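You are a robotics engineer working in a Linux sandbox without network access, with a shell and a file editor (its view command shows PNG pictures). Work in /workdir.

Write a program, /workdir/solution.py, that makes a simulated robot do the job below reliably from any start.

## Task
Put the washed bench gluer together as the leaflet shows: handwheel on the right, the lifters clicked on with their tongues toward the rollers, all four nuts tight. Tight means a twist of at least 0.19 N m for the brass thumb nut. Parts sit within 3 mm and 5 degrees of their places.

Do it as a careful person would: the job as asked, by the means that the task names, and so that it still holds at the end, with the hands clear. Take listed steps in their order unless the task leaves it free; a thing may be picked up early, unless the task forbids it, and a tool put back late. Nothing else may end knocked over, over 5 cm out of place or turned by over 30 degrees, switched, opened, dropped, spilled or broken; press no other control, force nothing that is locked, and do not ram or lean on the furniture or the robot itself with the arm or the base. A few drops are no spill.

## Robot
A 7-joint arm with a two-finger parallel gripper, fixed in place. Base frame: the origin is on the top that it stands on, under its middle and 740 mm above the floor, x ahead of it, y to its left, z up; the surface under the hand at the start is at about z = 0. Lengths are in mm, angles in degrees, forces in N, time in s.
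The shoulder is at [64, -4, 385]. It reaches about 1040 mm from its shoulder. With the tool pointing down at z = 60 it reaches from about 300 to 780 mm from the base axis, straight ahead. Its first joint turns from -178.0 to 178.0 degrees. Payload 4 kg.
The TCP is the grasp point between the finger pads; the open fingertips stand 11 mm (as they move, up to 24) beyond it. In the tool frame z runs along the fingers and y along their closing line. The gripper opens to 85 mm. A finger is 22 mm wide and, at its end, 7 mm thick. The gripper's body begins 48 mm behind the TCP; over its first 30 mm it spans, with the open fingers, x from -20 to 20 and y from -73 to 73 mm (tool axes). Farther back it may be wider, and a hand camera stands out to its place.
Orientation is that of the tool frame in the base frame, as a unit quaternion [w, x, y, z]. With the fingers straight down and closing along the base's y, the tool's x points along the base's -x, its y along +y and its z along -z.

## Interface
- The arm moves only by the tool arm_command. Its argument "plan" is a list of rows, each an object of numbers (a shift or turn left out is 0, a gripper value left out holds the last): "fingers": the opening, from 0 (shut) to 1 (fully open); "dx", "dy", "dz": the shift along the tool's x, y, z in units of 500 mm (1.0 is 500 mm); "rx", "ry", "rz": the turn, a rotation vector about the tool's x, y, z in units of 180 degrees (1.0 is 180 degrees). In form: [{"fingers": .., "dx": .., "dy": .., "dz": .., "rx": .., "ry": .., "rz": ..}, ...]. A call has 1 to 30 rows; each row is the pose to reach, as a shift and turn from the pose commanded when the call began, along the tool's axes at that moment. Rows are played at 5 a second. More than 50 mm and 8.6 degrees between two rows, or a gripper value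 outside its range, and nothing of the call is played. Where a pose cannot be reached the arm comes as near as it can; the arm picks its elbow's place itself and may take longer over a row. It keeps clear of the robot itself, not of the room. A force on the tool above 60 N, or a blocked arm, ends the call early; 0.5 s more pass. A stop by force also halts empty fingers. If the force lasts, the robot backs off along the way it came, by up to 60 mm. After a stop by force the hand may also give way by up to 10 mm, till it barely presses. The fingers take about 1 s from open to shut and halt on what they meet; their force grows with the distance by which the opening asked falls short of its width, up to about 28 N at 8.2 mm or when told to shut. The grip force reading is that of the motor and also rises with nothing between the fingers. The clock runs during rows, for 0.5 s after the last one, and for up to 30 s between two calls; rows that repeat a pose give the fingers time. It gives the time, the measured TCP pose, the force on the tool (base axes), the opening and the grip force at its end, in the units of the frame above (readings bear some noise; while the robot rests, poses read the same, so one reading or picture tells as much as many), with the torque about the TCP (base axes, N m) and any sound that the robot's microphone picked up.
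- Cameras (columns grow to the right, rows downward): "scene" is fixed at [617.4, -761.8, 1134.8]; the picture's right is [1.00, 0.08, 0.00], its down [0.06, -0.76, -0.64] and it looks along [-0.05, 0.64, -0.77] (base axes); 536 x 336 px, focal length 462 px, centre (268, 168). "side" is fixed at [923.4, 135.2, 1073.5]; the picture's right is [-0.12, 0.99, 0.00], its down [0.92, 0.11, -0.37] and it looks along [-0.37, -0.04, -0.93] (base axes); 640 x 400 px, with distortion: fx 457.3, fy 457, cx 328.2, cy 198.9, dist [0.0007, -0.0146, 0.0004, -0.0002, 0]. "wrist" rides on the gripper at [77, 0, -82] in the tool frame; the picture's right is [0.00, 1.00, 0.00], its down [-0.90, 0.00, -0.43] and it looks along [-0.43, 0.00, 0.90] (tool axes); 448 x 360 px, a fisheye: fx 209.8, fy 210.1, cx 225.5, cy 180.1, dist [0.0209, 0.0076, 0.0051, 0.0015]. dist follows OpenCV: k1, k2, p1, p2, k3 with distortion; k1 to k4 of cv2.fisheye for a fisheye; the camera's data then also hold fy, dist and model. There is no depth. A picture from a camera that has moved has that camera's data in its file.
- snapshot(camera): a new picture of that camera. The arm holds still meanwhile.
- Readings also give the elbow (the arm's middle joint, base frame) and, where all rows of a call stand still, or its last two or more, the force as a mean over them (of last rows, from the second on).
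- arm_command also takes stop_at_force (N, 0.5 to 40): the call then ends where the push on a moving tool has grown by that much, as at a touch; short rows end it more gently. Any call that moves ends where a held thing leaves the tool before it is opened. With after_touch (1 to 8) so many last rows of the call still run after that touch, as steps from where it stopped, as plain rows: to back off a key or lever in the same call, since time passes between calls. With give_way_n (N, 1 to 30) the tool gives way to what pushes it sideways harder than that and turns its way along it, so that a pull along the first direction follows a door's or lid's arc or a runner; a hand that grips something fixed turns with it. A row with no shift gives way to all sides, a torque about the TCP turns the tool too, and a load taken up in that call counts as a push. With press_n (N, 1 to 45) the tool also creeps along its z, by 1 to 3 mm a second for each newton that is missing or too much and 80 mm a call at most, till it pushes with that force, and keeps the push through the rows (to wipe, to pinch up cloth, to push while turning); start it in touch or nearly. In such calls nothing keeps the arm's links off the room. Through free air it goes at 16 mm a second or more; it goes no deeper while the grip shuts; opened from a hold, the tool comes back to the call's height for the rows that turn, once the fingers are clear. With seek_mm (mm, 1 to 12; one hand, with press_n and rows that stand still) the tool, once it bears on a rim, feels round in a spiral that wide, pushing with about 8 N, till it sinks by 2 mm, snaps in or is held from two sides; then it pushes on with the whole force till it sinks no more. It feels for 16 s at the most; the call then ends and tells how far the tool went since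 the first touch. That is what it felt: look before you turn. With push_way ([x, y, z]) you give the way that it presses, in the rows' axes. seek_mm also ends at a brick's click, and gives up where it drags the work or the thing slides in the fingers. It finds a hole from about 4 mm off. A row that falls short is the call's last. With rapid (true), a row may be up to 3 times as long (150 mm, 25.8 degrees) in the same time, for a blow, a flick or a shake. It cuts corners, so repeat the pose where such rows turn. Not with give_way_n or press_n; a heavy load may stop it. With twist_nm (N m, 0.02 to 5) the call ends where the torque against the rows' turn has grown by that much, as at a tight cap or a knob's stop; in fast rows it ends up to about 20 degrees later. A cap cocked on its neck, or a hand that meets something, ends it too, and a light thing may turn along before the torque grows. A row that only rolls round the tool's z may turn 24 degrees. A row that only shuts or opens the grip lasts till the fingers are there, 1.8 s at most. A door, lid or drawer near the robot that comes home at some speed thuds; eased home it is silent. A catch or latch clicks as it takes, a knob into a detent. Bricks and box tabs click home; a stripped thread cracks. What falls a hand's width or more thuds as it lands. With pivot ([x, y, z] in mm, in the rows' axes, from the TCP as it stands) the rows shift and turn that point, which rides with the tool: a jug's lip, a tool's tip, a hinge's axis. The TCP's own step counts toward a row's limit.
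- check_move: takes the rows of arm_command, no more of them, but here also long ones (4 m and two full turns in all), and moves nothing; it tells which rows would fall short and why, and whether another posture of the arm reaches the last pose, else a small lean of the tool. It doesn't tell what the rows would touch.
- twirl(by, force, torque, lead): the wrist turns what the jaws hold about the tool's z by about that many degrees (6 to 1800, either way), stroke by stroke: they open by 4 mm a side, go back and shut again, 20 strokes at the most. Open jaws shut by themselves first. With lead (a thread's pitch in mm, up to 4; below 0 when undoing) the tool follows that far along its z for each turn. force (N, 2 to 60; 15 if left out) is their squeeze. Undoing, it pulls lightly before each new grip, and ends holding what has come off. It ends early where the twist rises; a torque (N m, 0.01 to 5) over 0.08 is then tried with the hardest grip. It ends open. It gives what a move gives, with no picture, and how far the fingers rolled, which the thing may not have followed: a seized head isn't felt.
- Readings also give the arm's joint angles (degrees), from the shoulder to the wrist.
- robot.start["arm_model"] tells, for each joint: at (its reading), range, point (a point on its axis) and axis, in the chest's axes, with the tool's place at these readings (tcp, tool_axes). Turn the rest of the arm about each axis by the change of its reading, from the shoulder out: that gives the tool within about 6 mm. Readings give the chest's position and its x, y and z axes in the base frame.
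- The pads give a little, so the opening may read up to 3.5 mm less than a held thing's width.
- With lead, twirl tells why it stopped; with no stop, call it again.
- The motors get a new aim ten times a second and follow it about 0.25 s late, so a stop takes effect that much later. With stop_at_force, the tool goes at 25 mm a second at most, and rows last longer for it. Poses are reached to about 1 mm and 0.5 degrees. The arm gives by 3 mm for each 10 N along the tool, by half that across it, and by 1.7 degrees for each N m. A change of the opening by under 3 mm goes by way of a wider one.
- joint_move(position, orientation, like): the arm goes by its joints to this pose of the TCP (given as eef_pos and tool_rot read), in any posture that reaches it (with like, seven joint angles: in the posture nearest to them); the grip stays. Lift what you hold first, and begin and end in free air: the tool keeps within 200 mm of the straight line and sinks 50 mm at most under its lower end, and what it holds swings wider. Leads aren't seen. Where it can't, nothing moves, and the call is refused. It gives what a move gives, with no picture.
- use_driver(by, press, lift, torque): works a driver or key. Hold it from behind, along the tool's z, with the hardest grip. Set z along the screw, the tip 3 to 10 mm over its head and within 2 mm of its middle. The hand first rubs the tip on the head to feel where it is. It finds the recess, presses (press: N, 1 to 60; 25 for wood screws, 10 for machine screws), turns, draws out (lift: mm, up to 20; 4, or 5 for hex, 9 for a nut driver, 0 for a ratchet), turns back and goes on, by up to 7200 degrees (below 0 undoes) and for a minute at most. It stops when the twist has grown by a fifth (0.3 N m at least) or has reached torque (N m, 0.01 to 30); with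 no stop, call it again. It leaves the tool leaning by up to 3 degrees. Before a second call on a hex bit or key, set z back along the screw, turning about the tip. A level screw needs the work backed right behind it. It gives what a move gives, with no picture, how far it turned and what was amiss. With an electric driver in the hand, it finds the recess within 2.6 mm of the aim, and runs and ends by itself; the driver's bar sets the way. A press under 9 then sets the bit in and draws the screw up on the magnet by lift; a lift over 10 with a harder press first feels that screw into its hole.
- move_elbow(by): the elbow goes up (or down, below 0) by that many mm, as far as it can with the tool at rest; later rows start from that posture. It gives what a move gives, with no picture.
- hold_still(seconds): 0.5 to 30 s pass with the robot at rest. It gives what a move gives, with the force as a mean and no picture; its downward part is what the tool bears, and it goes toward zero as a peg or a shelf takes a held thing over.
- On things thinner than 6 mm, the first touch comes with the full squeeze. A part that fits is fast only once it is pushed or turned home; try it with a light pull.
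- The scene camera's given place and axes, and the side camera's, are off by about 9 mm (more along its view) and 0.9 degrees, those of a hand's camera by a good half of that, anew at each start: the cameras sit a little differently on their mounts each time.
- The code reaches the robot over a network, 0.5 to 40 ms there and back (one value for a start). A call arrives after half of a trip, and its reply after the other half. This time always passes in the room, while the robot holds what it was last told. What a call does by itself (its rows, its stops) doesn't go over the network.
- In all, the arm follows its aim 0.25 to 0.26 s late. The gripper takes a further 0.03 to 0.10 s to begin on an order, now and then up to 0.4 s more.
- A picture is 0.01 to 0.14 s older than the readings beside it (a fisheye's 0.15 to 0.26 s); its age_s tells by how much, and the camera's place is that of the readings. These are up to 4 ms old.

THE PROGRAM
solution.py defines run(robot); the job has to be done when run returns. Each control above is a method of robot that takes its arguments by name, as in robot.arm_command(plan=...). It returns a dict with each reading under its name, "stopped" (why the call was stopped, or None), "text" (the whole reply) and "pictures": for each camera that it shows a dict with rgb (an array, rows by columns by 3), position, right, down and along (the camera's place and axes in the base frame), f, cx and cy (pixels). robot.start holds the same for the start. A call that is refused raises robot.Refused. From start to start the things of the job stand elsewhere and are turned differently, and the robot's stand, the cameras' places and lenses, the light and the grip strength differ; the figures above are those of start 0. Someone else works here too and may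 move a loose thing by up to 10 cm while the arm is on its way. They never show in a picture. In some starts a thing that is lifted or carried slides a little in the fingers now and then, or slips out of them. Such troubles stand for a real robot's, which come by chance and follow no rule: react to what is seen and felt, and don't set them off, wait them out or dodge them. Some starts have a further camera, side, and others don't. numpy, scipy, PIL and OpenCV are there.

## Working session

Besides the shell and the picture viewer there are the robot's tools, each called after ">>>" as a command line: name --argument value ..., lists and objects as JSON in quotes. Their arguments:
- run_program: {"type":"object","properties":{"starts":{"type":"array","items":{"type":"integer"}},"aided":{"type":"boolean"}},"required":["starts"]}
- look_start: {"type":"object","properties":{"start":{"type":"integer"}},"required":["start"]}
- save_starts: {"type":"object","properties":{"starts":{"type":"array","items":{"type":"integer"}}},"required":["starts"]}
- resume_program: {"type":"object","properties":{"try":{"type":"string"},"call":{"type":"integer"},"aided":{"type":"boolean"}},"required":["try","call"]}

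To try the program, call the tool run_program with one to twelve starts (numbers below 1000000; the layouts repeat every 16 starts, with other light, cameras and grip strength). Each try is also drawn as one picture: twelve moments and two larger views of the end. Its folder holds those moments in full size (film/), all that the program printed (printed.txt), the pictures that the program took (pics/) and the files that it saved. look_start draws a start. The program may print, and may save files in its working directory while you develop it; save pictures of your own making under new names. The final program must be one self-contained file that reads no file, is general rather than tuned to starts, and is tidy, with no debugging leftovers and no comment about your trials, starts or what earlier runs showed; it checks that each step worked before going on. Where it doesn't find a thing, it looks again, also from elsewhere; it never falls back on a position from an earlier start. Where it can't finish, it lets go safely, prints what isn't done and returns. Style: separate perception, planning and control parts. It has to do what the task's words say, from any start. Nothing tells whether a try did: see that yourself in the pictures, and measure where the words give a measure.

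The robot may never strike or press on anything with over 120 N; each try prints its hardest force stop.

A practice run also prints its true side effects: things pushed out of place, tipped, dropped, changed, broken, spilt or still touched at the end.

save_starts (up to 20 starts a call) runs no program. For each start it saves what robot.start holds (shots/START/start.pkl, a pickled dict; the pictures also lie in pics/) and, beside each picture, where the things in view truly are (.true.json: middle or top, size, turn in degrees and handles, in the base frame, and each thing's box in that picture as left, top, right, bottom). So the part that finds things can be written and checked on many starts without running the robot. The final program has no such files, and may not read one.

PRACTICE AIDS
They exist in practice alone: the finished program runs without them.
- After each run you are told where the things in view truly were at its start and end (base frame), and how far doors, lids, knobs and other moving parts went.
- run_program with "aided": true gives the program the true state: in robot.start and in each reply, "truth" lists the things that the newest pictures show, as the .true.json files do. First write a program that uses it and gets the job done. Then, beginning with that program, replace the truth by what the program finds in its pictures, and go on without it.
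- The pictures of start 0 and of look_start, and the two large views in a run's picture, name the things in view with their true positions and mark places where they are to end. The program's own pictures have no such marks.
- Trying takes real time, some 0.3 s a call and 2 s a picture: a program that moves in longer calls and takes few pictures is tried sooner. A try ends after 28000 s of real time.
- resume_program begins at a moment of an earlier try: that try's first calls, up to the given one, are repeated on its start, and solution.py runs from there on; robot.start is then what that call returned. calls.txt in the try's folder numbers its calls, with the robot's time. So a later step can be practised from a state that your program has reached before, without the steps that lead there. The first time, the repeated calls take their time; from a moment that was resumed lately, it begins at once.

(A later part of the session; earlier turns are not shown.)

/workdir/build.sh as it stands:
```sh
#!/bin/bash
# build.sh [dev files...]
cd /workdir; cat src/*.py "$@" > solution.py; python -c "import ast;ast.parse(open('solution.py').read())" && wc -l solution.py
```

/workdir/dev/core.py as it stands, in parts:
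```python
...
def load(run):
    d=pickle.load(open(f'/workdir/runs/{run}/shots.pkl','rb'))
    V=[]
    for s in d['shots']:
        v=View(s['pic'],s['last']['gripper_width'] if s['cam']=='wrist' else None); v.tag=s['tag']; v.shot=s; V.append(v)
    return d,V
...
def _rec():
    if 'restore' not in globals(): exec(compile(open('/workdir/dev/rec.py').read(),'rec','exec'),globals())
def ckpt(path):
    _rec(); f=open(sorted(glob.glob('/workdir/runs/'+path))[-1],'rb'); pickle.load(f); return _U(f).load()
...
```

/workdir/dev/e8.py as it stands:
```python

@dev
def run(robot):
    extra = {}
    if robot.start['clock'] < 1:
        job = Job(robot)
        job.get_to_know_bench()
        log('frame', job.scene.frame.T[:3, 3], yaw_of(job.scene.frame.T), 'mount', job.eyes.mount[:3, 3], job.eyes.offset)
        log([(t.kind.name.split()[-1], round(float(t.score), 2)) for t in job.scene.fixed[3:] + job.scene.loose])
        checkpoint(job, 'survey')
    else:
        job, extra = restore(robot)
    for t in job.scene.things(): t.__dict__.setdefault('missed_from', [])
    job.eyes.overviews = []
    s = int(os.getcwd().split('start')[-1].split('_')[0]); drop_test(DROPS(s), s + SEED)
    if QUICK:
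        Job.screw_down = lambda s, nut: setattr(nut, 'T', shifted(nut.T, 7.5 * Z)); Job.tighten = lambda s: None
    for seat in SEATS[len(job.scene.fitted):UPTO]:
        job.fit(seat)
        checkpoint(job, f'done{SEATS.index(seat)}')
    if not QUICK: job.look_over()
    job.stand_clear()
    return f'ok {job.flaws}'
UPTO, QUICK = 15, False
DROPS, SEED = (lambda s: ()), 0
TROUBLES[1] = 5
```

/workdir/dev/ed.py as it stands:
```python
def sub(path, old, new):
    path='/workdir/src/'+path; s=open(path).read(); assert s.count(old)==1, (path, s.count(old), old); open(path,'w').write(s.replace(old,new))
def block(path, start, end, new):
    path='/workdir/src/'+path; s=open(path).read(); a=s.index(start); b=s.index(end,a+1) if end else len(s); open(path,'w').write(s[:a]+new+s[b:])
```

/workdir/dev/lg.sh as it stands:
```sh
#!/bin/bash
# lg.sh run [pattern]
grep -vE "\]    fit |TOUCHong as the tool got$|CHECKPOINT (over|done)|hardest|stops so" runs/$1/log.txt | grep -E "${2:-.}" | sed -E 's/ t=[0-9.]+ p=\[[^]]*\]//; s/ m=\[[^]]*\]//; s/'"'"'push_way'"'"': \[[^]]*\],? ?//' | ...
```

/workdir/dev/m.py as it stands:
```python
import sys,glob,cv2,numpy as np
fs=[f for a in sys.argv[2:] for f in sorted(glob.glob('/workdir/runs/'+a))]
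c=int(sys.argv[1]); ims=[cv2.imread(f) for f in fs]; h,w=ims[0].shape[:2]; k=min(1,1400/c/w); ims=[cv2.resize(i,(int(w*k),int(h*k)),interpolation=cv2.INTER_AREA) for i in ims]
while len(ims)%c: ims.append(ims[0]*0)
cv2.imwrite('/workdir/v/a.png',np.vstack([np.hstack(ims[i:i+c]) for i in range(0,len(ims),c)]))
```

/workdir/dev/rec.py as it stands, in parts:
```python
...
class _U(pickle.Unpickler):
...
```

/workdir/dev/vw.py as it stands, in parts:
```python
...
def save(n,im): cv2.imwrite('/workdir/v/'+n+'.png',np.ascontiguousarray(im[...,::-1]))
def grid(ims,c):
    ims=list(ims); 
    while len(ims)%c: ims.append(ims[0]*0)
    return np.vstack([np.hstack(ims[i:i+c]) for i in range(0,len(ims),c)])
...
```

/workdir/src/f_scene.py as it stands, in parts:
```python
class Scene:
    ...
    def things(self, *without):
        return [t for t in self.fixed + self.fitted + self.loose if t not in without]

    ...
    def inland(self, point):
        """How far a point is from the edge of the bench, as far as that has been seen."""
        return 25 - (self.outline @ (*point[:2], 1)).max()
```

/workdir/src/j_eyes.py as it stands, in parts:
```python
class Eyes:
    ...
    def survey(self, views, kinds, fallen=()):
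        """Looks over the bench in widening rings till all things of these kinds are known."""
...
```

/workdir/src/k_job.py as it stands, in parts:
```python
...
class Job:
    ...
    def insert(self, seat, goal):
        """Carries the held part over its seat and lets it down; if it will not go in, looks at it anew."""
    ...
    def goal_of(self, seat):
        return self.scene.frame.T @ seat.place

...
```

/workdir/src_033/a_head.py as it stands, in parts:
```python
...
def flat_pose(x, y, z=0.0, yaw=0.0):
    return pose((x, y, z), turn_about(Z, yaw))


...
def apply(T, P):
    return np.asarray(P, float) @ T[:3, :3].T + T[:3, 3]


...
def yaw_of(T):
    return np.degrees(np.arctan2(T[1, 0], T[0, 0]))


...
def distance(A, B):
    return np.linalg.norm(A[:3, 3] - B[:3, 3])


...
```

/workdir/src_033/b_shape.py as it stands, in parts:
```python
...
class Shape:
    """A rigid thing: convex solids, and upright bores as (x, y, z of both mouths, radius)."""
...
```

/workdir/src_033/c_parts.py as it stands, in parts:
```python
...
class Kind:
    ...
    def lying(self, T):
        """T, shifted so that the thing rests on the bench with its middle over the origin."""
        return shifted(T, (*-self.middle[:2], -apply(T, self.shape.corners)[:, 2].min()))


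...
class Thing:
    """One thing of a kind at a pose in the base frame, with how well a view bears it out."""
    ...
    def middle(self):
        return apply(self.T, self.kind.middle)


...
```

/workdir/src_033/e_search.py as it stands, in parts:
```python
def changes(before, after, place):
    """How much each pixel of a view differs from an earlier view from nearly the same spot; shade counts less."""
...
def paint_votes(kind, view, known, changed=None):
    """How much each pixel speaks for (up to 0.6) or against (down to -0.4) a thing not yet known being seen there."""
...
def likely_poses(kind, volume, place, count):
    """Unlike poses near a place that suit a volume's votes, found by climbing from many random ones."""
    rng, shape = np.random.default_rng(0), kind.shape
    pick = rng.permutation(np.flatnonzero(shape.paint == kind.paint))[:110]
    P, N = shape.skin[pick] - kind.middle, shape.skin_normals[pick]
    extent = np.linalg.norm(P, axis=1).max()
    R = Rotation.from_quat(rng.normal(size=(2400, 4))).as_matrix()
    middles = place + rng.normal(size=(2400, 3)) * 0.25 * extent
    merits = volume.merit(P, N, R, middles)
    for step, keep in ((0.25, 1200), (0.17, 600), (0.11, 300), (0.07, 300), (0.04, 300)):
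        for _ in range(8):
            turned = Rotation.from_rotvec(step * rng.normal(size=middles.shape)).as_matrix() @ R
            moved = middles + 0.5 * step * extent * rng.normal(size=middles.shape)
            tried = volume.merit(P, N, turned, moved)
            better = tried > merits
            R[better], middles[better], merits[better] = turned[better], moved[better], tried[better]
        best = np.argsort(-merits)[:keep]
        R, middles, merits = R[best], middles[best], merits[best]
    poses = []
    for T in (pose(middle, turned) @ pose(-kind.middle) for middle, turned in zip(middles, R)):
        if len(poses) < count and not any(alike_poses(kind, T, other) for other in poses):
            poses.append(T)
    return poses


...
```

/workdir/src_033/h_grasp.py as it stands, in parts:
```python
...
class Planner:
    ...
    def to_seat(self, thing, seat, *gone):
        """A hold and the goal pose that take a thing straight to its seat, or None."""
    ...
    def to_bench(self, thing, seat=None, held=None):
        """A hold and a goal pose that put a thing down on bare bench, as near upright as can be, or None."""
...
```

```bash
cd /workdir/dev && cat > t30.py <<'E'
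from core import *
# every part moved at random by up to 100 mm: is there a plan?
RUN={0:'032_start16',1:'032_start17',2:'032_start18',3:'033_start35',4:'032_start20',5:'033_start37',6:'029_start6',7:'033_start23',8:'029_start8',9:'033_start25',10:'030_start10',11:'030_start11',12:'030_start12',13:'033_start29',14:'033_start30',15:'023_start15'}
N=int(os.environ.get('N',3))
for l in map(int,sys.argv[1:]):
    job,_=ckpt(RUN[l]+'/c_*survey.pkl'); sc,pl=job.scene,job.planner; rng=np.random.default_rng(l); sc.dropped=set()
    for t in sc.things(): t.missed_from=[]
    out=[]
    for i,seat in enumerate(SEATS):
        kind=seat.kind; ts=[t for t in sc.loose if t.kind is kind]
        if not ts: out.append(f'{i}:missing'); continue
        t0=min(ts,key=lambda t:(t.score<.7,distance(t.T,job.goal_of(seat)))); sc.loose.remove(t0); res=''
        for k in range(N):
            for _ in range(200):
                a=rng.uniform(0,2*np.pi); p=t0.middle[:2]+rng.uniform(60,100)*np.array([np.cos(a),np.sin(a)])
                t=Thing(kind,flat_pose(*p,0,yaw_of(t0.T)+rng.uniform(-20,20))@kind.lying(kind.lies[0]))
                if sc.inland(t.middle)>25 and all(gap(t.shape,t.T,o,10)>6 for o in sc.things()): break
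            else: res+='-'; continue
            sc.loose.append(t); start=t.T; c='X'
            for n in range(3):
                if pl.to_seat(t,seat): c='.123'[n]; break
                ch=pl.to_bench(t,seat)
                if not ch: break
                t.T=ch[1]
            res+=c; sc.loose.remove(t)
            if c=='X': print('   FAIL',l,i,kind.name,start[:3,3],round(yaw_of(start)),'n',n,[(o.kind.name,round(gap(t.shape,start,o,60))) for o in sc.things() if gap(t.shape,start,o,60)<60],flush=True)
        sc.fitted.append(Thing(kind,job.goal_of(seat))); out.append(f'{i}:{res}')
    print(l,*out,flush=True)
E
cd ..; ./build.sh dev/rec.py dev/e8.py; sed -i 's/    for t in job.scene.things(): t.__dict__.setdefault(.missed_from., \[\])/    job.scene.__dict__.setdefault("dropped", set())/; s/TROUBLES\[1\] = 5/TROUBLES[1] = 7/' dev/e8.py; ./build.sh dev/rec.py dev/e8.py; cd dev; (N=5 timeout 560 python t30.py 0 1 2 3 4 5 6 7 > /tmp/a.txt 2>&1 &  N=5 timeout 560 python t30.py 8 9 10 11 12 13 14 15 > /tmp/b.txt 2>&1; wait); cat /tmp/a.txt /tmp/b.txt
```

```text
2434 solution.py
2434 solution.py
   FAIL 0 10 top strap [837.75 451.74   0.  ] 170 n 0 [('thumb nut', 12)]
   FAIL 0 14 thumb nut [885.   499.96   0.  ] 41 n 0 []
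0 0:..... 1:..... 2:..... 3:..... 4:111.1 5:.11.. 6:..... 7:1..11 8:..... 9:..... 10:1X111 11:..... 12:.1... 13:11..1 14:11X11
1 0:1.1.1 1:...1. 2:..... 3:..1.. 4:..... 5:..... 6:..... 7:11111 8:..... 9:..... 10:1..1. 11:..... 12:..... 13:..... 14:.1.1.
2 0:..... 1:..... 2:..... 3:..... 4:...1. 5:..... 6:..... 7:11..1 8:..... 9:..... 10:111.. 11:..... 12:..... 13:..... 14:.1...
3 0:..... 1:..... 2:..... 3:..... 4:..... 5:..... 6:..... 7:.1... 8:..... 9:.1.1. 10:.111. 11:..... 12:..... 13:1.111 14:.....
4 0:..... 1:..... 2:..... 3:.1... 4:missing 5:1.... 6:..... 7:..... 8:..... 9:1..1. 10:11111 11:...1. 12:...11 13:..111 14:11111
5 0:..1.. 1:..... 2:..... 3:..... 4:..... 5:-.--. 6:..... 7:11111 8:..... 9:.1... 10:11.1. 11:....1 12:..... 13:11111 14:11111
   FAIL 6 9 top strap [340.8  112.03   0.  ] -63 n 0 [('leaflet', 10)]
6 0:..... 1:..... 2:...11 3:..... 4:..... 5:..... 6:..... 7:11.11 8:..... 9:X..1. 10:..... 11:..... 12:..... 13:..... 14:11...
8 0:..... 1:..... 2:..... 3:..... 4:..... 5:..... 6:..... 7:..... 8:..... 9:..... 10:..... 11:..... 12:..... 13:...1. 14:.....
   FAIL 9 9 top strap [309.32  95.34   0.  ] -176 n 0 [('leaflet', 18)]
9 0:...1. 1:..... 2:..... 3:..... 4:..... 5:1..11 6:..... 7:.1... 8:..... 9:.11X1 10:..... 11:..... 12:..... 13:..... 14:.1111
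   FAIL 10 9 top strap [383.6  105.27   0.  ] -95 n 0 [('leaflet', 12)]
10 0:11111 1:..... 2:..... 3:....1 4:..... 5:..... 6:11.1. 7:.11.1 8:..... 9:..X.. 10:..... 11:..... 12:..... 13:..... 14:.....
11 0:..... 1:.1..1 2:...1. 3:..... 4:..... 5:.1... 6:..... 7:..... 8:..... 9:..... 10:1.111 11:1.... 12:..... 13:..... 14:.1...
12 0:111.. 1:.11.. 2:..1.. 3:..... 4:..... 5:..... 6:..... 7:..... 8:..... 9:..... 10:..... 11:..... 12:..... 13:..... 14:missing
13 0:..... 1:..... 2:..... 3:..... 4:...1. 5:..... 6:..... 7:111.1 8:..... 9:..... 10:..... 11:.1... 12:....1 13:..... 14:1.111
14 0:11111 1:..... 2:..... 3:..... 4:..... 5:..... 6:..... 7:..... 8:..... 9:...11 10:..... 11:..... 12:..... 13:..... 14:.....
   FAIL 15 8 feed roller [216.49  49.26  12.  ] 49 n 0 [("robot's stand", 23), ('frame', 29), ('leaflet', 30), ('sheet lifter', 56), ('bearing block', 51), ('roller rest', 9)]
15 0:..... 1:..... 2:..... 3:..... 4:.1... 5:..... 6:..... 7:11111 8:...X. 9:..... 10:.1111 11:..... 12:..... 13:11.1. 14:missing
```

>>> run_program --starts '[32,33,34,36,38,40]'

```text
start 32: the program ran to its end; ended at 2146 s after 977 calls; force stops 0; side effects: none; picture: runs/034_start32/film.png
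truly, at the start (base frame, mm): glue trough middle [304.0, -152.0, 14.0], turned 72.0 degrees; brass glue roller middle [301.0, 37.0, 25.0], turned -30.0 degrees; rubber feed roller middle [236.0, 68.0, 24.0], turned -30.0 degrees; blue bearing block middle [668.0, 143.0, 17.0], turned -53.0 degrees; black top strap middle [774.0, 415.0, 6.0], turned 153.0 degrees; blue bearing block middle [717.0, 260.0, 17.0], turned -38.0 degrees; black top strap middle [588.0, 67.0, 6.0], turned 93.0 degrees; feed table middle [626.0, 447.0, 22.0], turned 53.0 degrees; brass thumb nut middle [661.0, 200.0, 6.0], turned 121.0 degrees; brass thumb nut middle [682.0, 339.0, 6.0], turned 6.0 degrees; brass thumb nut middle [805.0, 226.0, 6.0], turned 138.0 degrees; brass thumb nut middle [814.0, 496.0, 6.0], turned 102.0 degrees; white sheet lifter middle [437.0, -10.0, 12.0], turned 97.0 degrees; white sheet lifter middle [542.0, 95.0, 12.0], turned 135.0 degrees; white sheet lifter middle [752.0, 164.0, 12.0], turned 17.0 degrees
truly, at the end (base frame, mm): glue trough middle [492.0, 194.0, 24.0], turned 45.0 degrees; brass glue roller middle [496.0, 199.0, 48.0], turned -45.0 degrees; rubber feed roller middle [491.0, 195.0, 81.0], turned 135.0 degrees; blue bearing block middle [436.0, 139.0, 69.0], turned -135.0 degrees; black top strap middle [547.0, 251.0, 92.0], turned -135.0 degrees; blue bearing block middle [546.0, 251.0, 69.0], turned -135.0 degrees; black top strap middle [436.0, 139.0, 92.0], turned -135.0 degrees; feed table middle [523.0, 163.0, 73.0], turned 45.0 degrees; brass thumb nut middle [418.0, 158.0, 104.0], turned -24.0 degrees; brass thumb nut middle [565.0, 231.0, 104.0], turned 120.0 degrees; brass thumb nut middle [528.0, 268.0, 104.0], turned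 -39.0 degrees; brass thumb nut middle [455.0, 121.0, 104.0], turned 32.0 degrees; white sheet lifter middle [437.0, 189.0, 60.0], turned 45.0 degrees; white sheet lifter middle [467.0, 219.0, 60.0], turned 46.0 degrees; white sheet lifter middle [497.0, 249.0, 60.0], turned 46.0 degrees; leaflet middle [316.0, 422.0, 133.0], turned 53.0 degrees
ok [] real 1739 calls 977

start 33: the program ran to its end; ended at 2199 s after 999 calls; force stops 0; side effects: none; picture: runs/034_start33/film.png
truly, at the start (base frame, mm): glue trough middle [676.0, 454.0, 14.0], turned -89.0 degrees; brass glue roller middle [609.0, 296.0, 25.0], turned 63.0 degrees; rubber feed roller middle [581.0, 229.0, 24.0], turned 63.0 degrees; blue bearing block middle [510.0, 414.0, 17.0], turned 113.0 degrees; black top strap middle [170.0, 335.0, 6.0], turned 44.0 degrees; blue bearing block middle [-72.0, 358.0, 17.0], turned 25.0 degrees; black top strap middle [0.0, 330.0, 6.0], turned -26.0 degrees; feed table middle [309.0, 221.0, 15.0], turned -168.0 degrees; brass thumb nut middle [341.0, 429.0, 6.0], turned 90.0 degrees; brass thumb nut middle [194.0, 439.0, 6.0], turned 1.0 degrees; brass thumb nut middle [97.0, 427.0, 6.0], turned 109.0 degrees; brass thumb nut middle [59.0, 365.0, 6.0], turned 121.0 degrees; white sheet lifter middle [402.0, 430.0, 12.0], turned 59.0 degrees; white sheet lifter middle [453.0, 475.0, 12.0], turned -80.0 degrees; white sheet lifter middle [270.0, 473.0, 12.0], turned 171.0 degrees; feed table rest middle [110.0, 225.0, 6.0], turned 180.0 degrees
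truly, at the end (base frame, mm): glue trough middle [364.0, 310.0, 24.0], turned 179.0 degrees; brass glue roller middle [360.0, 310.0, 48.0], turned 90.0 degrees; rubber feed roller middle [364.0, 309.0, 81.0], turned 90.0 degrees; blue bearing block middle [443.0, 309.0, 69.0], turned 179.0 degrees; black top strap middle [443.0, 311.0, 92.0], turned -1.0 degrees; blue bearing block middle [286.0, 309.0, 69.0], turned 180.0 degrees; black top strap middle [287.0, 310.0, 92.0], turned -1.0 degrees; feed table middle [365.0, 355.0, 73.0], turned -180.0 degrees; brass thumb nut middle [443.0, 284.0, 104.0], turned -88.0 degrees; brass thumb nut middle [287.0, 336.0, 104.0], turned -155.0 degrees; brass thumb nut middle [287.0, 284.0, 104.0], turned 49.0 degrees; brass thumb nut middle [443.0, 336.0, 104.0], turned -8.0 degrees; white sheet lifter middle [365.0, 275.0, 60.0], turned -179.0 degrees; white sheet lifter middle [407.0, 276.0, 60.0], turned -180.0 degrees; white sheet lifter middle [323.0, 275.0, 60.0], turned -179.0 degrees; roller rest middle [597.0, 261.0, 14.0], turned 153.0 degrees
ok [] real 1857 calls 999

start 34: the program ran to its end; ended at 651 s after 332 calls; force stops 0; side effects: none; picture: runs/034_start34/film.png
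truly, at the start (base frame, mm): glue trough middle [625.0, 415.0, 14.0], turned 178.0 degrees; brass glue roller middle [674.0, 276.0, 25.0], turned 99.0 degrees; rubber feed roller middle [691.0, 206.0, 24.0], turned 99.0 degrees; blue bearing block middle [405.0, 221.0, 17.0], turned -134.0 degrees; black top strap middle [-34.0, 415.0, 6.0], turned 67.0 degrees; blue bearing block middle [15.0, 510.0, 17.0], turned 65.0 degrees; black top strap middle [170.0, 491.0, 6.0], turned 107.0 degrees; feed table middle [149.0, 298.0, 22.0], turned -173.0 degrees; brass thumb nut middle [261.0, 459.0, 6.0], turned -72.0 degrees; brass thumb nut middle [265.0, 518.0, 6.0], turned 176.0 degrees; brass thumb nut middle [148.0, 379.0, 6.0], turned 146.0 degrees; brass thumb nut middle [72.0, 383.0, 6.0], turned -56.0 degrees; white sheet lifter middle [482.0, 445.0, 12.0], turned 159.0 degrees; white sheet lifter middle [411.0, 460.0, 12.0], turned 22.0 degrees; white sheet lifter middle [254.0, 381.0, 12.0], turned 28.0 degrees; leaflet middle [417.0, 30.0, 133.0], turned -171.0 degrees
truly, at the end (base frame, mm): glue trough middle [411.0, 308.0, 52.0], turned 6.0 degrees; brass glue roller middle [674.0, 276.0, 25.0], turned 99.0 degrees; rubber feed roller middle [691.0, 206.0, 24.0], turned 99.0 degrees; blue bearing block middle [405.0, 221.0, 17.0], turned -134.0 degrees; black top strap middle [-34.0, 415.0, 6.0], turned 67.0 degrees; blue bearing block middle [15.0, 510.0, 17.0], turned 65.0 degrees; black top strap middle [170.0, 491.0, 6.0], turned 107.0 degrees; feed table middle [149.0, 298.0, 22.0], turned -173.0 degrees; brass thumb nut middle [261.0, 459.0, 6.0], turned -72.0 degrees; brass thumb nut middle [265.0, 518.0, 6.0], turned 176.0 degrees; brass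 thumb nut middle [148.0, 379.0, 6.0], turned 146.0 degrees; brass thumb nut middle [72.0, 383.0, 6.0], turned -56.0 degrees; white sheet lifter middle [482.0, 445.0, 12.0], turned 159.0 degrees; white sheet lifter middle [411.0, 460.0, 12.0], turned 22.0 degrees; white sheet lifter middle [254.0, 381.0, 12.0], turned 28.0 degrees; feed table rest middle [149.0, 299.0, 6.0], turned -173.0 degrees
RuntimeError("gave up: ('TROUBLE', Trouble('the fingers cannot get at the feed table'))") real 677 calls 332

start 36: the program ran to its end; ended at 2233 s after 1038 calls; force stops 0; side effects: none; picture: runs/034_start36/film.png
truly, at the start (base frame, mm): glue trough middle [385.0, -59.0, 14.0], turned 55.0 degrees; brass glue roller middle [291.0, -11.0, 25.0], turned -49.0 degrees; rubber feed roller middle [239.0, 39.0, 24.0], turned -49.0 degrees; blue bearing block middle [426.0, 295.0, 17.0], turned -43.0 degrees; black top strap middle [721.0, 214.0, 6.0], turned 141.0 degrees; blue bearing block middle [448.0, 258.0, 17.0], turned -31.0 degrees; black top strap middle [778.0, 369.0, 6.0], turned 122.0 degrees; feed table middle [651.0, 401.0, 22.0], turned 12.0 degrees; brass thumb nut middle [627.0, 255.0, 6.0], turned -39.0 degrees; brass thumb nut middle [695.0, 292.0, 6.0], turned -60.0 degrees; brass thumb nut middle [808.0, 229.0, 6.0], turned 14.0 degrees; brass thumb nut middle [839.0, 326.0, 6.0], turned -137.0 degrees; white sheet lifter middle [578.0, -46.0, 12.0], turned 111.0 degrees; white sheet lifter middle [641.0, 199.0, 12.0], turned -7.0 degrees; white sheet lifter middle [651.0, 95.0, 12.0], turned 40.0 degrees; leaflet middle [349.0, 448.0, 133.0], turned 38.0 degrees
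truly, at the end (base frame, mm): glue trough middle [493.0, 195.0, 24.0], turned 45.0 degrees; brass glue roller middle [496.0, 198.0, 48.0], turned -45.0 degrees; rubber feed roller middle [492.0, 193.0, 81.0], turned -45.0 degrees; blue bearing block middle [437.0, 139.0, 69.0], turned -135.0 degrees; black top strap middle [436.0, 138.0, 92.0], turned -135.0 degrees; blue bearing block middle [547.0, 249.0, 69.0], turned -135.0 degrees; black top strap middle [547.0, 250.0, 92.0], turned 44.0 degrees; feed table middle [522.0, 163.0, 73.0], turned 45.0 degrees; brass thumb nut middle [418.0, 158.0, 104.0], turned -24.0 degrees; brass thumb nut middle [565.0, 231.0, 104.0], turned 61.0 degrees; brass thumb nut middle [528.0, 268.0, 104.0], turned -174.0 degrees; brass thumb nut middle [455.0, 121.0, 104.0], turned -55.0 degrees; white sheet lifter middle [497.0, 249.0, 60.0], turned 45.0 degrees; white sheet lifter middle [437.0, 189.0, 60.0], turned 45.0 degrees; white sheet lifter middle [467.0, 219.0, 60.0], turned 45.0 degrees; leaflet middle [349.0, 448.0, 133.0], turned 38.0 degrees
ok [] real 1794 calls 1038

start 38: the program ran to its end; ended at 2161 s after 983 calls; force stops 0; side effects: none; picture: runs/034_start38/film.png
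truly, at the start (base frame, mm): glue trough middle [598.0, 403.0, 14.0], turned 126.0 degrees; brass glue roller middle [643.0, 288.0, 25.0], turned 89.0 degrees; rubber feed roller middle [647.0, 216.0, 24.0], turned 89.0 degrees; blue bearing block middle [-2.0, 386.0, 17.0], turned 135.0 degrees; black top strap middle [369.0, 201.0, 6.0], turned 105.0 degrees; blue bearing block middle [422.0, 489.0, 17.0], turned -93.0 degrees; black top strap middle [241.0, 500.0, 6.0], turned -112.0 degrees; feed table middle [140.0, 366.0, 10.0], turned -128.0 degrees; brass thumb nut middle [347.0, 481.0, 6.0], turned 149.0 degrees; brass thumb nut middle [184.0, 347.0, 6.0], turned -118.0 degrees; brass thumb nut middle [111.0, 394.0, 6.0], turned -39.0 degrees; brass thumb nut middle [44.0, 493.0, 6.0], turned -150.0 degrees; white sheet lifter middle [487.0, 422.0, 12.0], turned 139.0 degrees; white sheet lifter middle [413.0, 427.0, 12.0], turned -138.0 degrees; white sheet lifter middle [260.0, 368.0, 12.0], turned -56.0 degrees; feed table rest middle [160.0, 225.0, 6.0], turned -180.0 degrees
truly, at the end (base frame, mm): glue trough middle [415.0, 310.0, 24.0], turned 0.0 degrees; brass glue roller middle [409.0, 310.0, 48.0], turned 90.0 degrees; rubber feed roller middle [415.0, 310.0, 81.0], turned 90.0 degrees; blue bearing block middle [336.0, 309.0, 69.0], turned 180.0 degrees; black top strap middle [494.0, 311.0, 92.0], turned 0.0 degrees; blue bearing block middle [494.0, 310.0, 69.0], turned 180.0 degrees; black top strap middle [336.0, 309.0, 92.0], turned 180.0 degrees; feed table middle [416.0, 354.0, 73.0], turned -180.0 degrees; brass thumb nut middle [493.0, 284.0, 104.0], turned 56.0 degrees; brass thumb nut middle [337.0, 336.0, 104.0], turned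 135.0 degrees; brass thumb nut middle [337.0, 284.0, 104.0], turned -131.0 degrees; brass thumb nut middle [493.0, 336.0, 104.0], turned 149.0 degrees; white sheet lifter middle [373.0, 276.0, 60.0], turned -180.0 degrees; white sheet lifter middle [415.0, 275.0, 60.0], turned -179.0 degrees; white sheet lifter middle [457.0, 276.0, 60.0], turned -180.0 degrees; leaflet middle [463.0, 48.0, 133.0], turned 173.0 degrees
ok [] real 1869 calls 983

start 40: the program ran to its end; ended at 2462 s after 1083 calls; force stops 0; side effects: none; picture: runs/034_start40/film.png
truly, at the start (base frame, mm): glue trough middle [702.0, 411.0, 14.0], turned -149.0 degrees; brass glue roller middle [676.0, 291.0, 25.0], turned 90.0 degrees; rubber feed roller middle [682.0, 219.0, 24.0], turned 90.0 degrees; blue bearing block middle [450.0, 474.0, 17.0], turned 123.0 degrees; black top strap middle [205.0, 383.0, 6.0], turned 159.0 degrees; blue bearing block middle [143.0, 477.0, 17.0], turned -91.0 degrees; black top strap middle [228.0, 475.0, 6.0], turned 162.0 degrees; feed table middle [192.0, 268.0, 22.0], turned 154.0 degrees; brass thumb nut middle [283.0, 457.0, 6.0], turned 94.0 degrees; brass thumb nut middle [55.0, 418.0, 6.0], turned 113.0 degrees; brass thumb nut middle [132.0, 373.0, 6.0], turned -83.0 degrees; brass thumb nut middle [-5.0, 425.0, 6.0], turned 15.0 degrees; white sheet lifter middle [582.0, 464.0, 12.0], turned -1.0 degrees; white sheet lifter middle [383.0, 538.0, 12.0], turned -123.0 degrees; white sheet lifter middle [310.0, 512.0, 12.0], turned -132.0 degrees; leaflet middle [392.0, 25.0, 133.0], turned -171.0 degrees
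truly, at the end (base frame, mm): glue trough middle [415.0, 311.0, 24.0], turned 0.0 degrees; brass glue roller middle [409.0, 310.0, 48.0], turned 90.0 degrees; rubber feed roller middle [415.0, 310.0, 81.0], turned 90.0 degrees; blue bearing block middle [493.0, 310.0, 69.0], turned 180.0 degrees; black top strap middle [494.0, 310.0, 92.0], turned 0.0 degrees; blue bearing block middle [336.0, 310.0, 69.0], turned 0.0 degrees; black top strap middle [336.0, 309.0, 92.0], turned -1.0 degrees; feed table middle [415.0, 355.0, 73.0], turned -180.0 degrees; brass thumb nut middle [493.0, 284.0, 104.0], turned -79.0 degrees; brass thumb nut middle [337.0, 284.0, 104.0], turned 40.0 degrees; brass thumb nut middle [337.0, 336.0, 104.0], turned 155.0 degrees; brass thumb nut middle [493.0, 336.0, 104.0], turned -127.0 degrees; white sheet lifter middle [457.0, 276.0, 60.0], turned -180.0 degrees; white sheet lifter middle [373.0, 276.0, 60.0], turned -180.0 degrees; white sheet lifter middle [415.0, 276.0, 60.0], turned -180.0 degrees; leaflet middle [392.0, 25.0, 133.0], turned -171.0 degrees
ok [] real 2080 calls 1083
```

```bash
cd /workdir; dev/lg.sh 034_start34 '.' 200 | grep -v elbow | head -70; for s in 32 33 36 38 40; do echo == $s; grep -E "TROUBLE|REFUSED|thud|search" runs/034_start$s/log.txt | cut -c1-150; done
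```

```text
[73] frame [414.77 310.16  -0.  ] -179.62 mount [ 3.34  0.03 -0.68] [ 0.88 -0.81  0.28]
[73] [('leaflet', 0.78), ('table', 0.86), ('roller', 0.79), ('roller', 0.75), ('trough', 0.8), ('rest', 0.74), ('block', 0.9), ('lifter', 0.89), ('lifter', 0.84), ('lifter', 0.77), ('nut', 0.9), ('nut
[74] CHECKPOINT survey
[88] hover glue trough [624.19 415.01  13.85] moved 1.98 0.27 score 0.82
[94] grip 2.7 2.0 off [ 0.68 -0.03  0.24] force 26.7
[97] held 0.71 w 2.7 force [ 0.5 -0.3 -1.9]
   [100] arm_comm 19 {} f=[-0.6, 0.5, -0.3] w=0.1 q7=112 heard: thud | stopped in row 19: the held thing left the tool; the commanded pose is now the measured one
[100] TROUBLE the arm stopped on its way: stopped in row 19: the held thing left the tool; the commanded pose is now the measured one
[124] search glue trough [44.05  7.7  57.  ] 1.2
[139] found 0.39 [406.11 298.75  65.44] [ 0.35 -0.83  0.43]
[144] confirm 0.33 rise -0.25 0.96
[150] confirm 0.35 rise 2.78 3.37
[156] confirm 0.35 rise 2.53 3.38
[226] TROUBLE the fingers cannot get at the glue trough
[245] TROUBLE the fingers cannot get at the glue trough
[261] TROUBLE the fingers cannot get at the glue trough
[282] TROUBLE the fingers cannot get at the glue trough
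[311] TROUBLE the fingers cannot get at the glue trough
[328] TROUBLE the fingers cannot get at the feed table
Traceback (most recent call last):
  File "solution.py", line 2234, in place
    goal = self.fetch(seat)
  File "solution.py", line 2107, in fetch
    self.shift(cover or thing, None if cover else seat)
    ~~~~~~~~~~^^^^^^^^^^^^^^^^^^^^^^^^^^^^^^^^^^^^^^^^^
  File "solution.py", line 2118, in shift
    raise Trouble(f"the fingers cannot get at the {thing.kind.name}")
<run_path>.Trouble: the fingers cannot get at the feed table
During handling of the above exception, another exception occurred:
Traceback (most recent call last):
  File "solution.py", line 2380, in run
    try: end = main(r) or end
               ~~~~^^^
  File "solution.py", line 2427, in run
    job.fit(seat)
    ~~~~~~~^^^^^^
  File "solution.py", line 2252, in fit
    self.place(seat)
    ~~~~~~~~~~^^^^^^
  File "solution.py", line 2239, in place
    log("TROUBLE", trouble)
    ~~~^^^^^^^^^^^^^^^^^^^^
  File "solution.py", line 2314, in log
    if TROUBLES[0] > TROUBLES[1]: raise RuntimeError(f'gave up: {a}')
                                  ^^^^^^^^^^^^^^^^^^^^^^^^^^^^^^^^^^^
RuntimeError: gave up: ('TROUBLE', Trouble('the fingers cannot get at the feed table'))
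== 32
== 33
== 36
== 38
[882] TROUBLE the arm stopped on its way: stopped in row 9: the held thing left the tool; the commanded pose is now the measured one
== 40
[343] TROUBLE the arm stopped on its way: stopped in row 13: the held thing left the tool; the commanded pose is now the measured one
[919] TROUBLE the fingers missed the thumb nut
[925] TROUBLE the thumb nut is no longer where it was
[979] TROUBLE the arm stopped on its way: stopped in row 8: the held thing left the tool; the commanded pose is now the measured one
```

View /workdir/runs/034_start34/film.png

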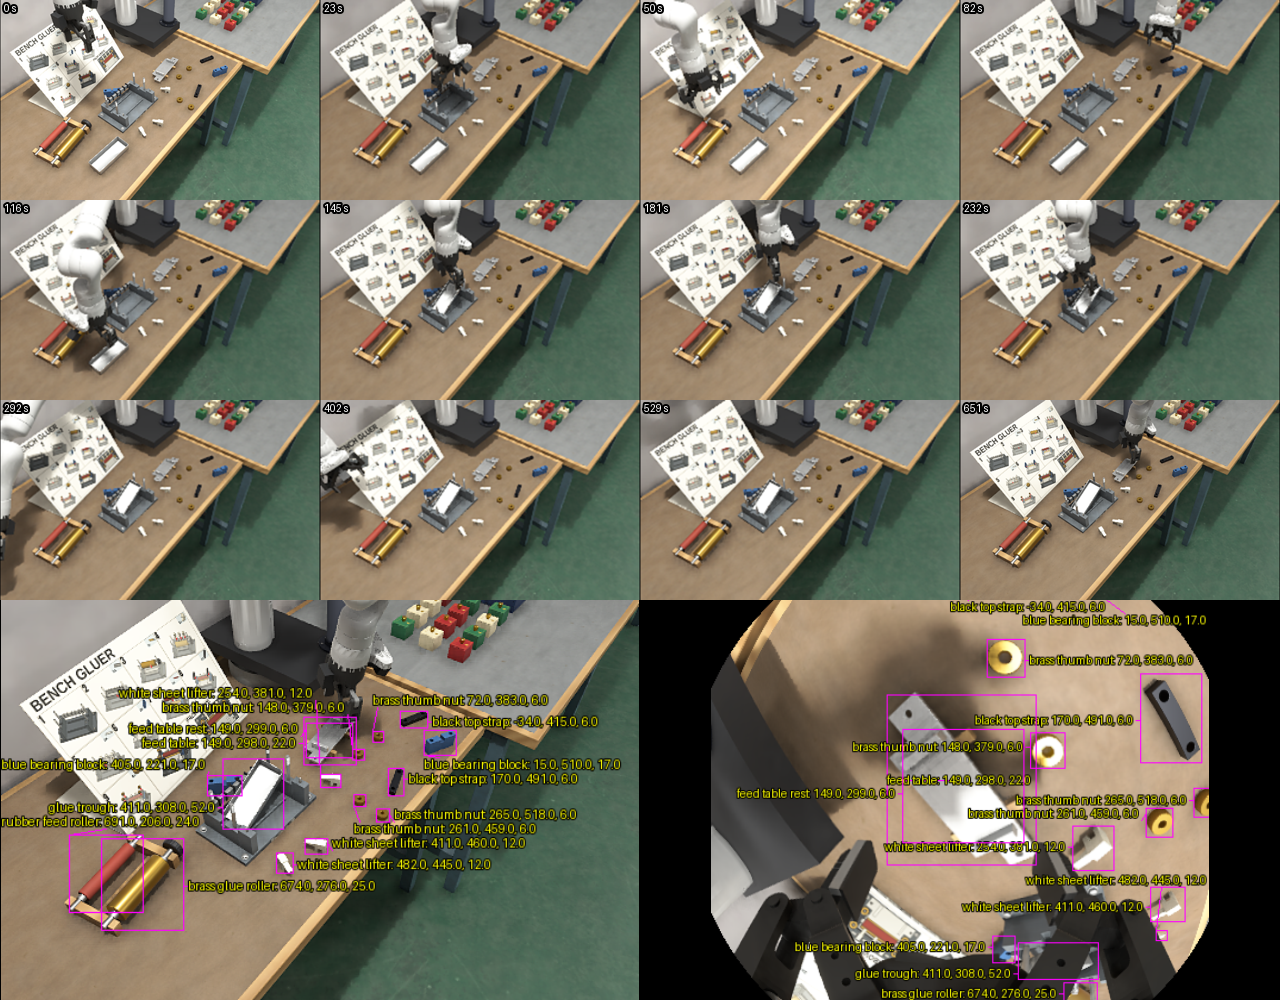

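```bash
cd /workdir; cat dev/t26.py; ls runs/*/d_*.pkl | wc -l; cd dev; cat > t31.py <<'E'
from core import *
import core; core._rec()
for f in sorted(glob.glob('/workdir/runs/*/d_*.pkl')):
    d=core._U(open(f,'rb')).load(); print(f[14:],d['kind'].name,len(d['views']),len(d['known']))
E
python t31.py; python m.py 3 '034_start34/o_0139*'
```

```text
from core import *
import core
core._rec()
NAMES={v:k for k,v in KINDS.items()}
ims=[]
for p in sorted(sum([glob.glob('/workdir/runs/'+a+'/d_*.pkl') for a in sys.argv[1:]],[])):
    d=core._U(open(p,'rb')).load(); kind,known,V=d['kind'],d['known'],d['views']; n=int(p[-8:-4])
    for t in known: t.shape=t.kind.shape
    mid=apply(d['frame'].T,50*Z); np_=len(d['pairs'])
    votes=[paint_votes(kind,a,known,changes(b,a,mid)) for b,a in d['pairs']]+[paint_votes(kind,v,known) for v in V[np_:]]
    tr=[t for f in sorted(glob.glob(p[:-10]+'s_*.pkl')) if n-45<int(f[-8:-4])<=n for t in (pickle.load(open(f,'rb'))['truth'] or []) if t['name']==NAMES[kind]]
    t0=time.time(); f=fit_anyhow(kind,d['place'],V,votes,known)
    near=min(tr,key=lambda t:np.linalg.norm(t['centre']-d['place']),default=None)
    print(p[14:],kind.name,round(f.score,2),f.middle,f.T[2,:3],'true',near and near['centre'],'place',d['place'],round(time.time()-t0),flush=True)
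    ims+= [zoom(v,[f],d['place'],max(110,3*kind.shape.radius),280) for v in V[-2:]]
while len(ims)%4: ims.append(ims[0]*0)
cv2.imwrite('/workdir/v/a.png',np.vstack([np.hstack(ims[i:i+4]) for i in range(0,len(ims),4)])[...,::-1])
8
032_start16/d_0160.pkl glue trough 5 19
032_start17/d_0231.pkl sheet lifter 5 19
032_start18/d_0354.pkl feed table 5 20
032_start20/d_0670.pkl thumb nut 5 20
032_start20/d_0803.pkl thumb nut 5 20
032_start20/d_1054.pkl thumb nut 5 20
032_start21/d_0195.pkl glue trough 5 21
034_start34/d_0139.pkl glue trough 5 19
```

View /workdir/v/a.png

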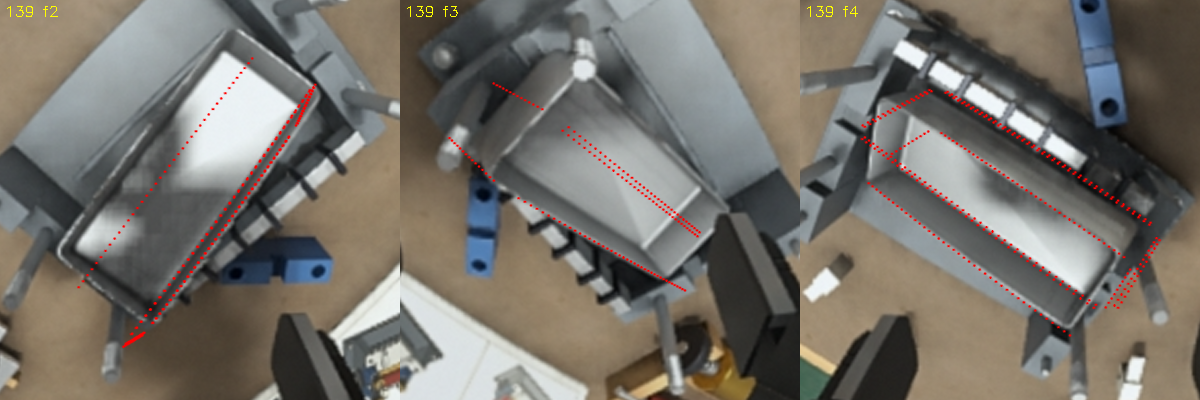

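```bash
cd /workdir/dev; cat > /tmp/p.py <<'E'
import sys; sys.path.insert(0,'/workdir/dev')
from ed import *
sub('e_search.py','''    rng, shape = np.random.default_rng(0), kind.shape
''','''    rng, shape = np.random.default_rng(0), kind.shape
    if kind is TROUGH:
        shape = Shape([Box(*zip(shape.low, shape.high))])
''')
E
python /tmp/p.py; python t26.py 032_start16 032_start21 034_start34 032_start18
```

```text
032_start16/d_0160.pkl glue trough 0.87 [572.99 145.65  22.64] [-0.12 -0.02  0.99] true [573.0, 145.0, 23.0] place [573.32 144.73  27.  ] 10
032_start18/d_0354.pkl feed table 0.28 [404.39 342.57  55.76] [ 0.07 -1.   -0.06] true [415.0, 341.0, 61.0] place [359.05 344.19  69.03] 10
032_start21/d_0195.pkl glue trough 0.82 [377.66 249.6   13.74] [ 0.   -0.01  1.  ] true [378.0, 250.0, 14.0] place [381.54 258.41  27.02] 8
034_start34/d_0139.pkl glue trough 0.84 [411.05 307.89  51.9 ] [0.32 0.22 0.92] true None place [370.77 302.16  57.  ] 10
```

View /workdir/v/a.png

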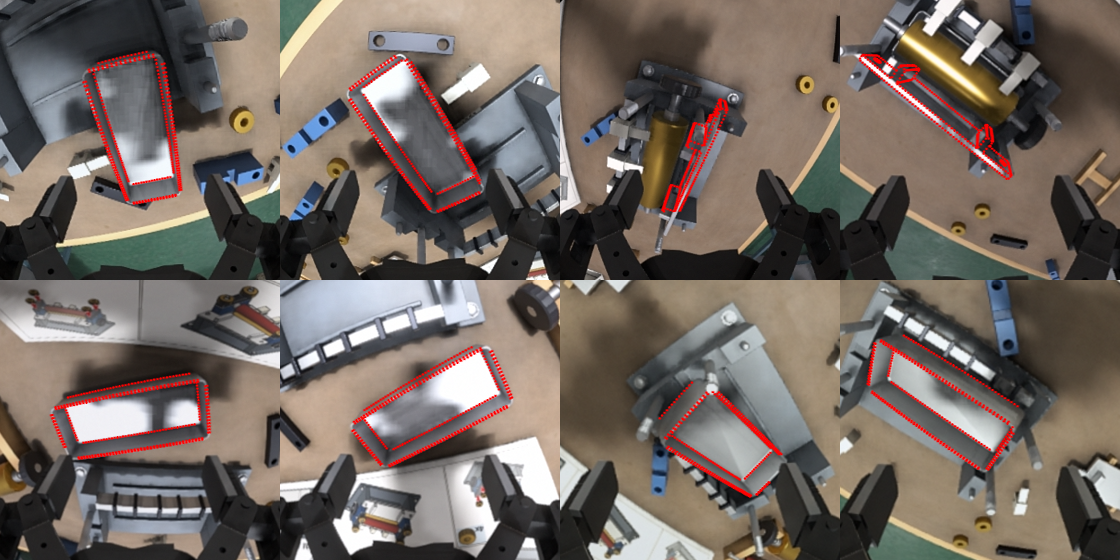

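```bash
cd /workdir/dev; cat > t32.py <<'E'
from core import *
import core
core._rec()
p=sorted(glob.glob('/workdir/runs/'+sys.argv[1]))[0]
d=core._U(open(p,'rb')).load(); kind,known,V=d['kind'],d['known'],d['views']
for t in known: t.shape=t.kind.shape
mid=apply(d['frame'].T,50*Z); np_=len(d['pairs'])
votes=[paint_votes(kind,a,known,changes(b,a,mid)) for b,a in d['pairs']]+[paint_votes(kind,v,known) for v in V[np_:]]
ims=[v.rgb.astype(np.uint8) for v in V]+[V[0].rgb.astype(np.uint8)*0]+[np.dstack([((m+.4)*255*v.clear).clip(0,255).astype(np.uint8)]*3) for m,v in zip(votes,V)]
save('a',grid(ims,3))
E
python t32.py '032_start18/d_*'
```

```text
(no output)
```

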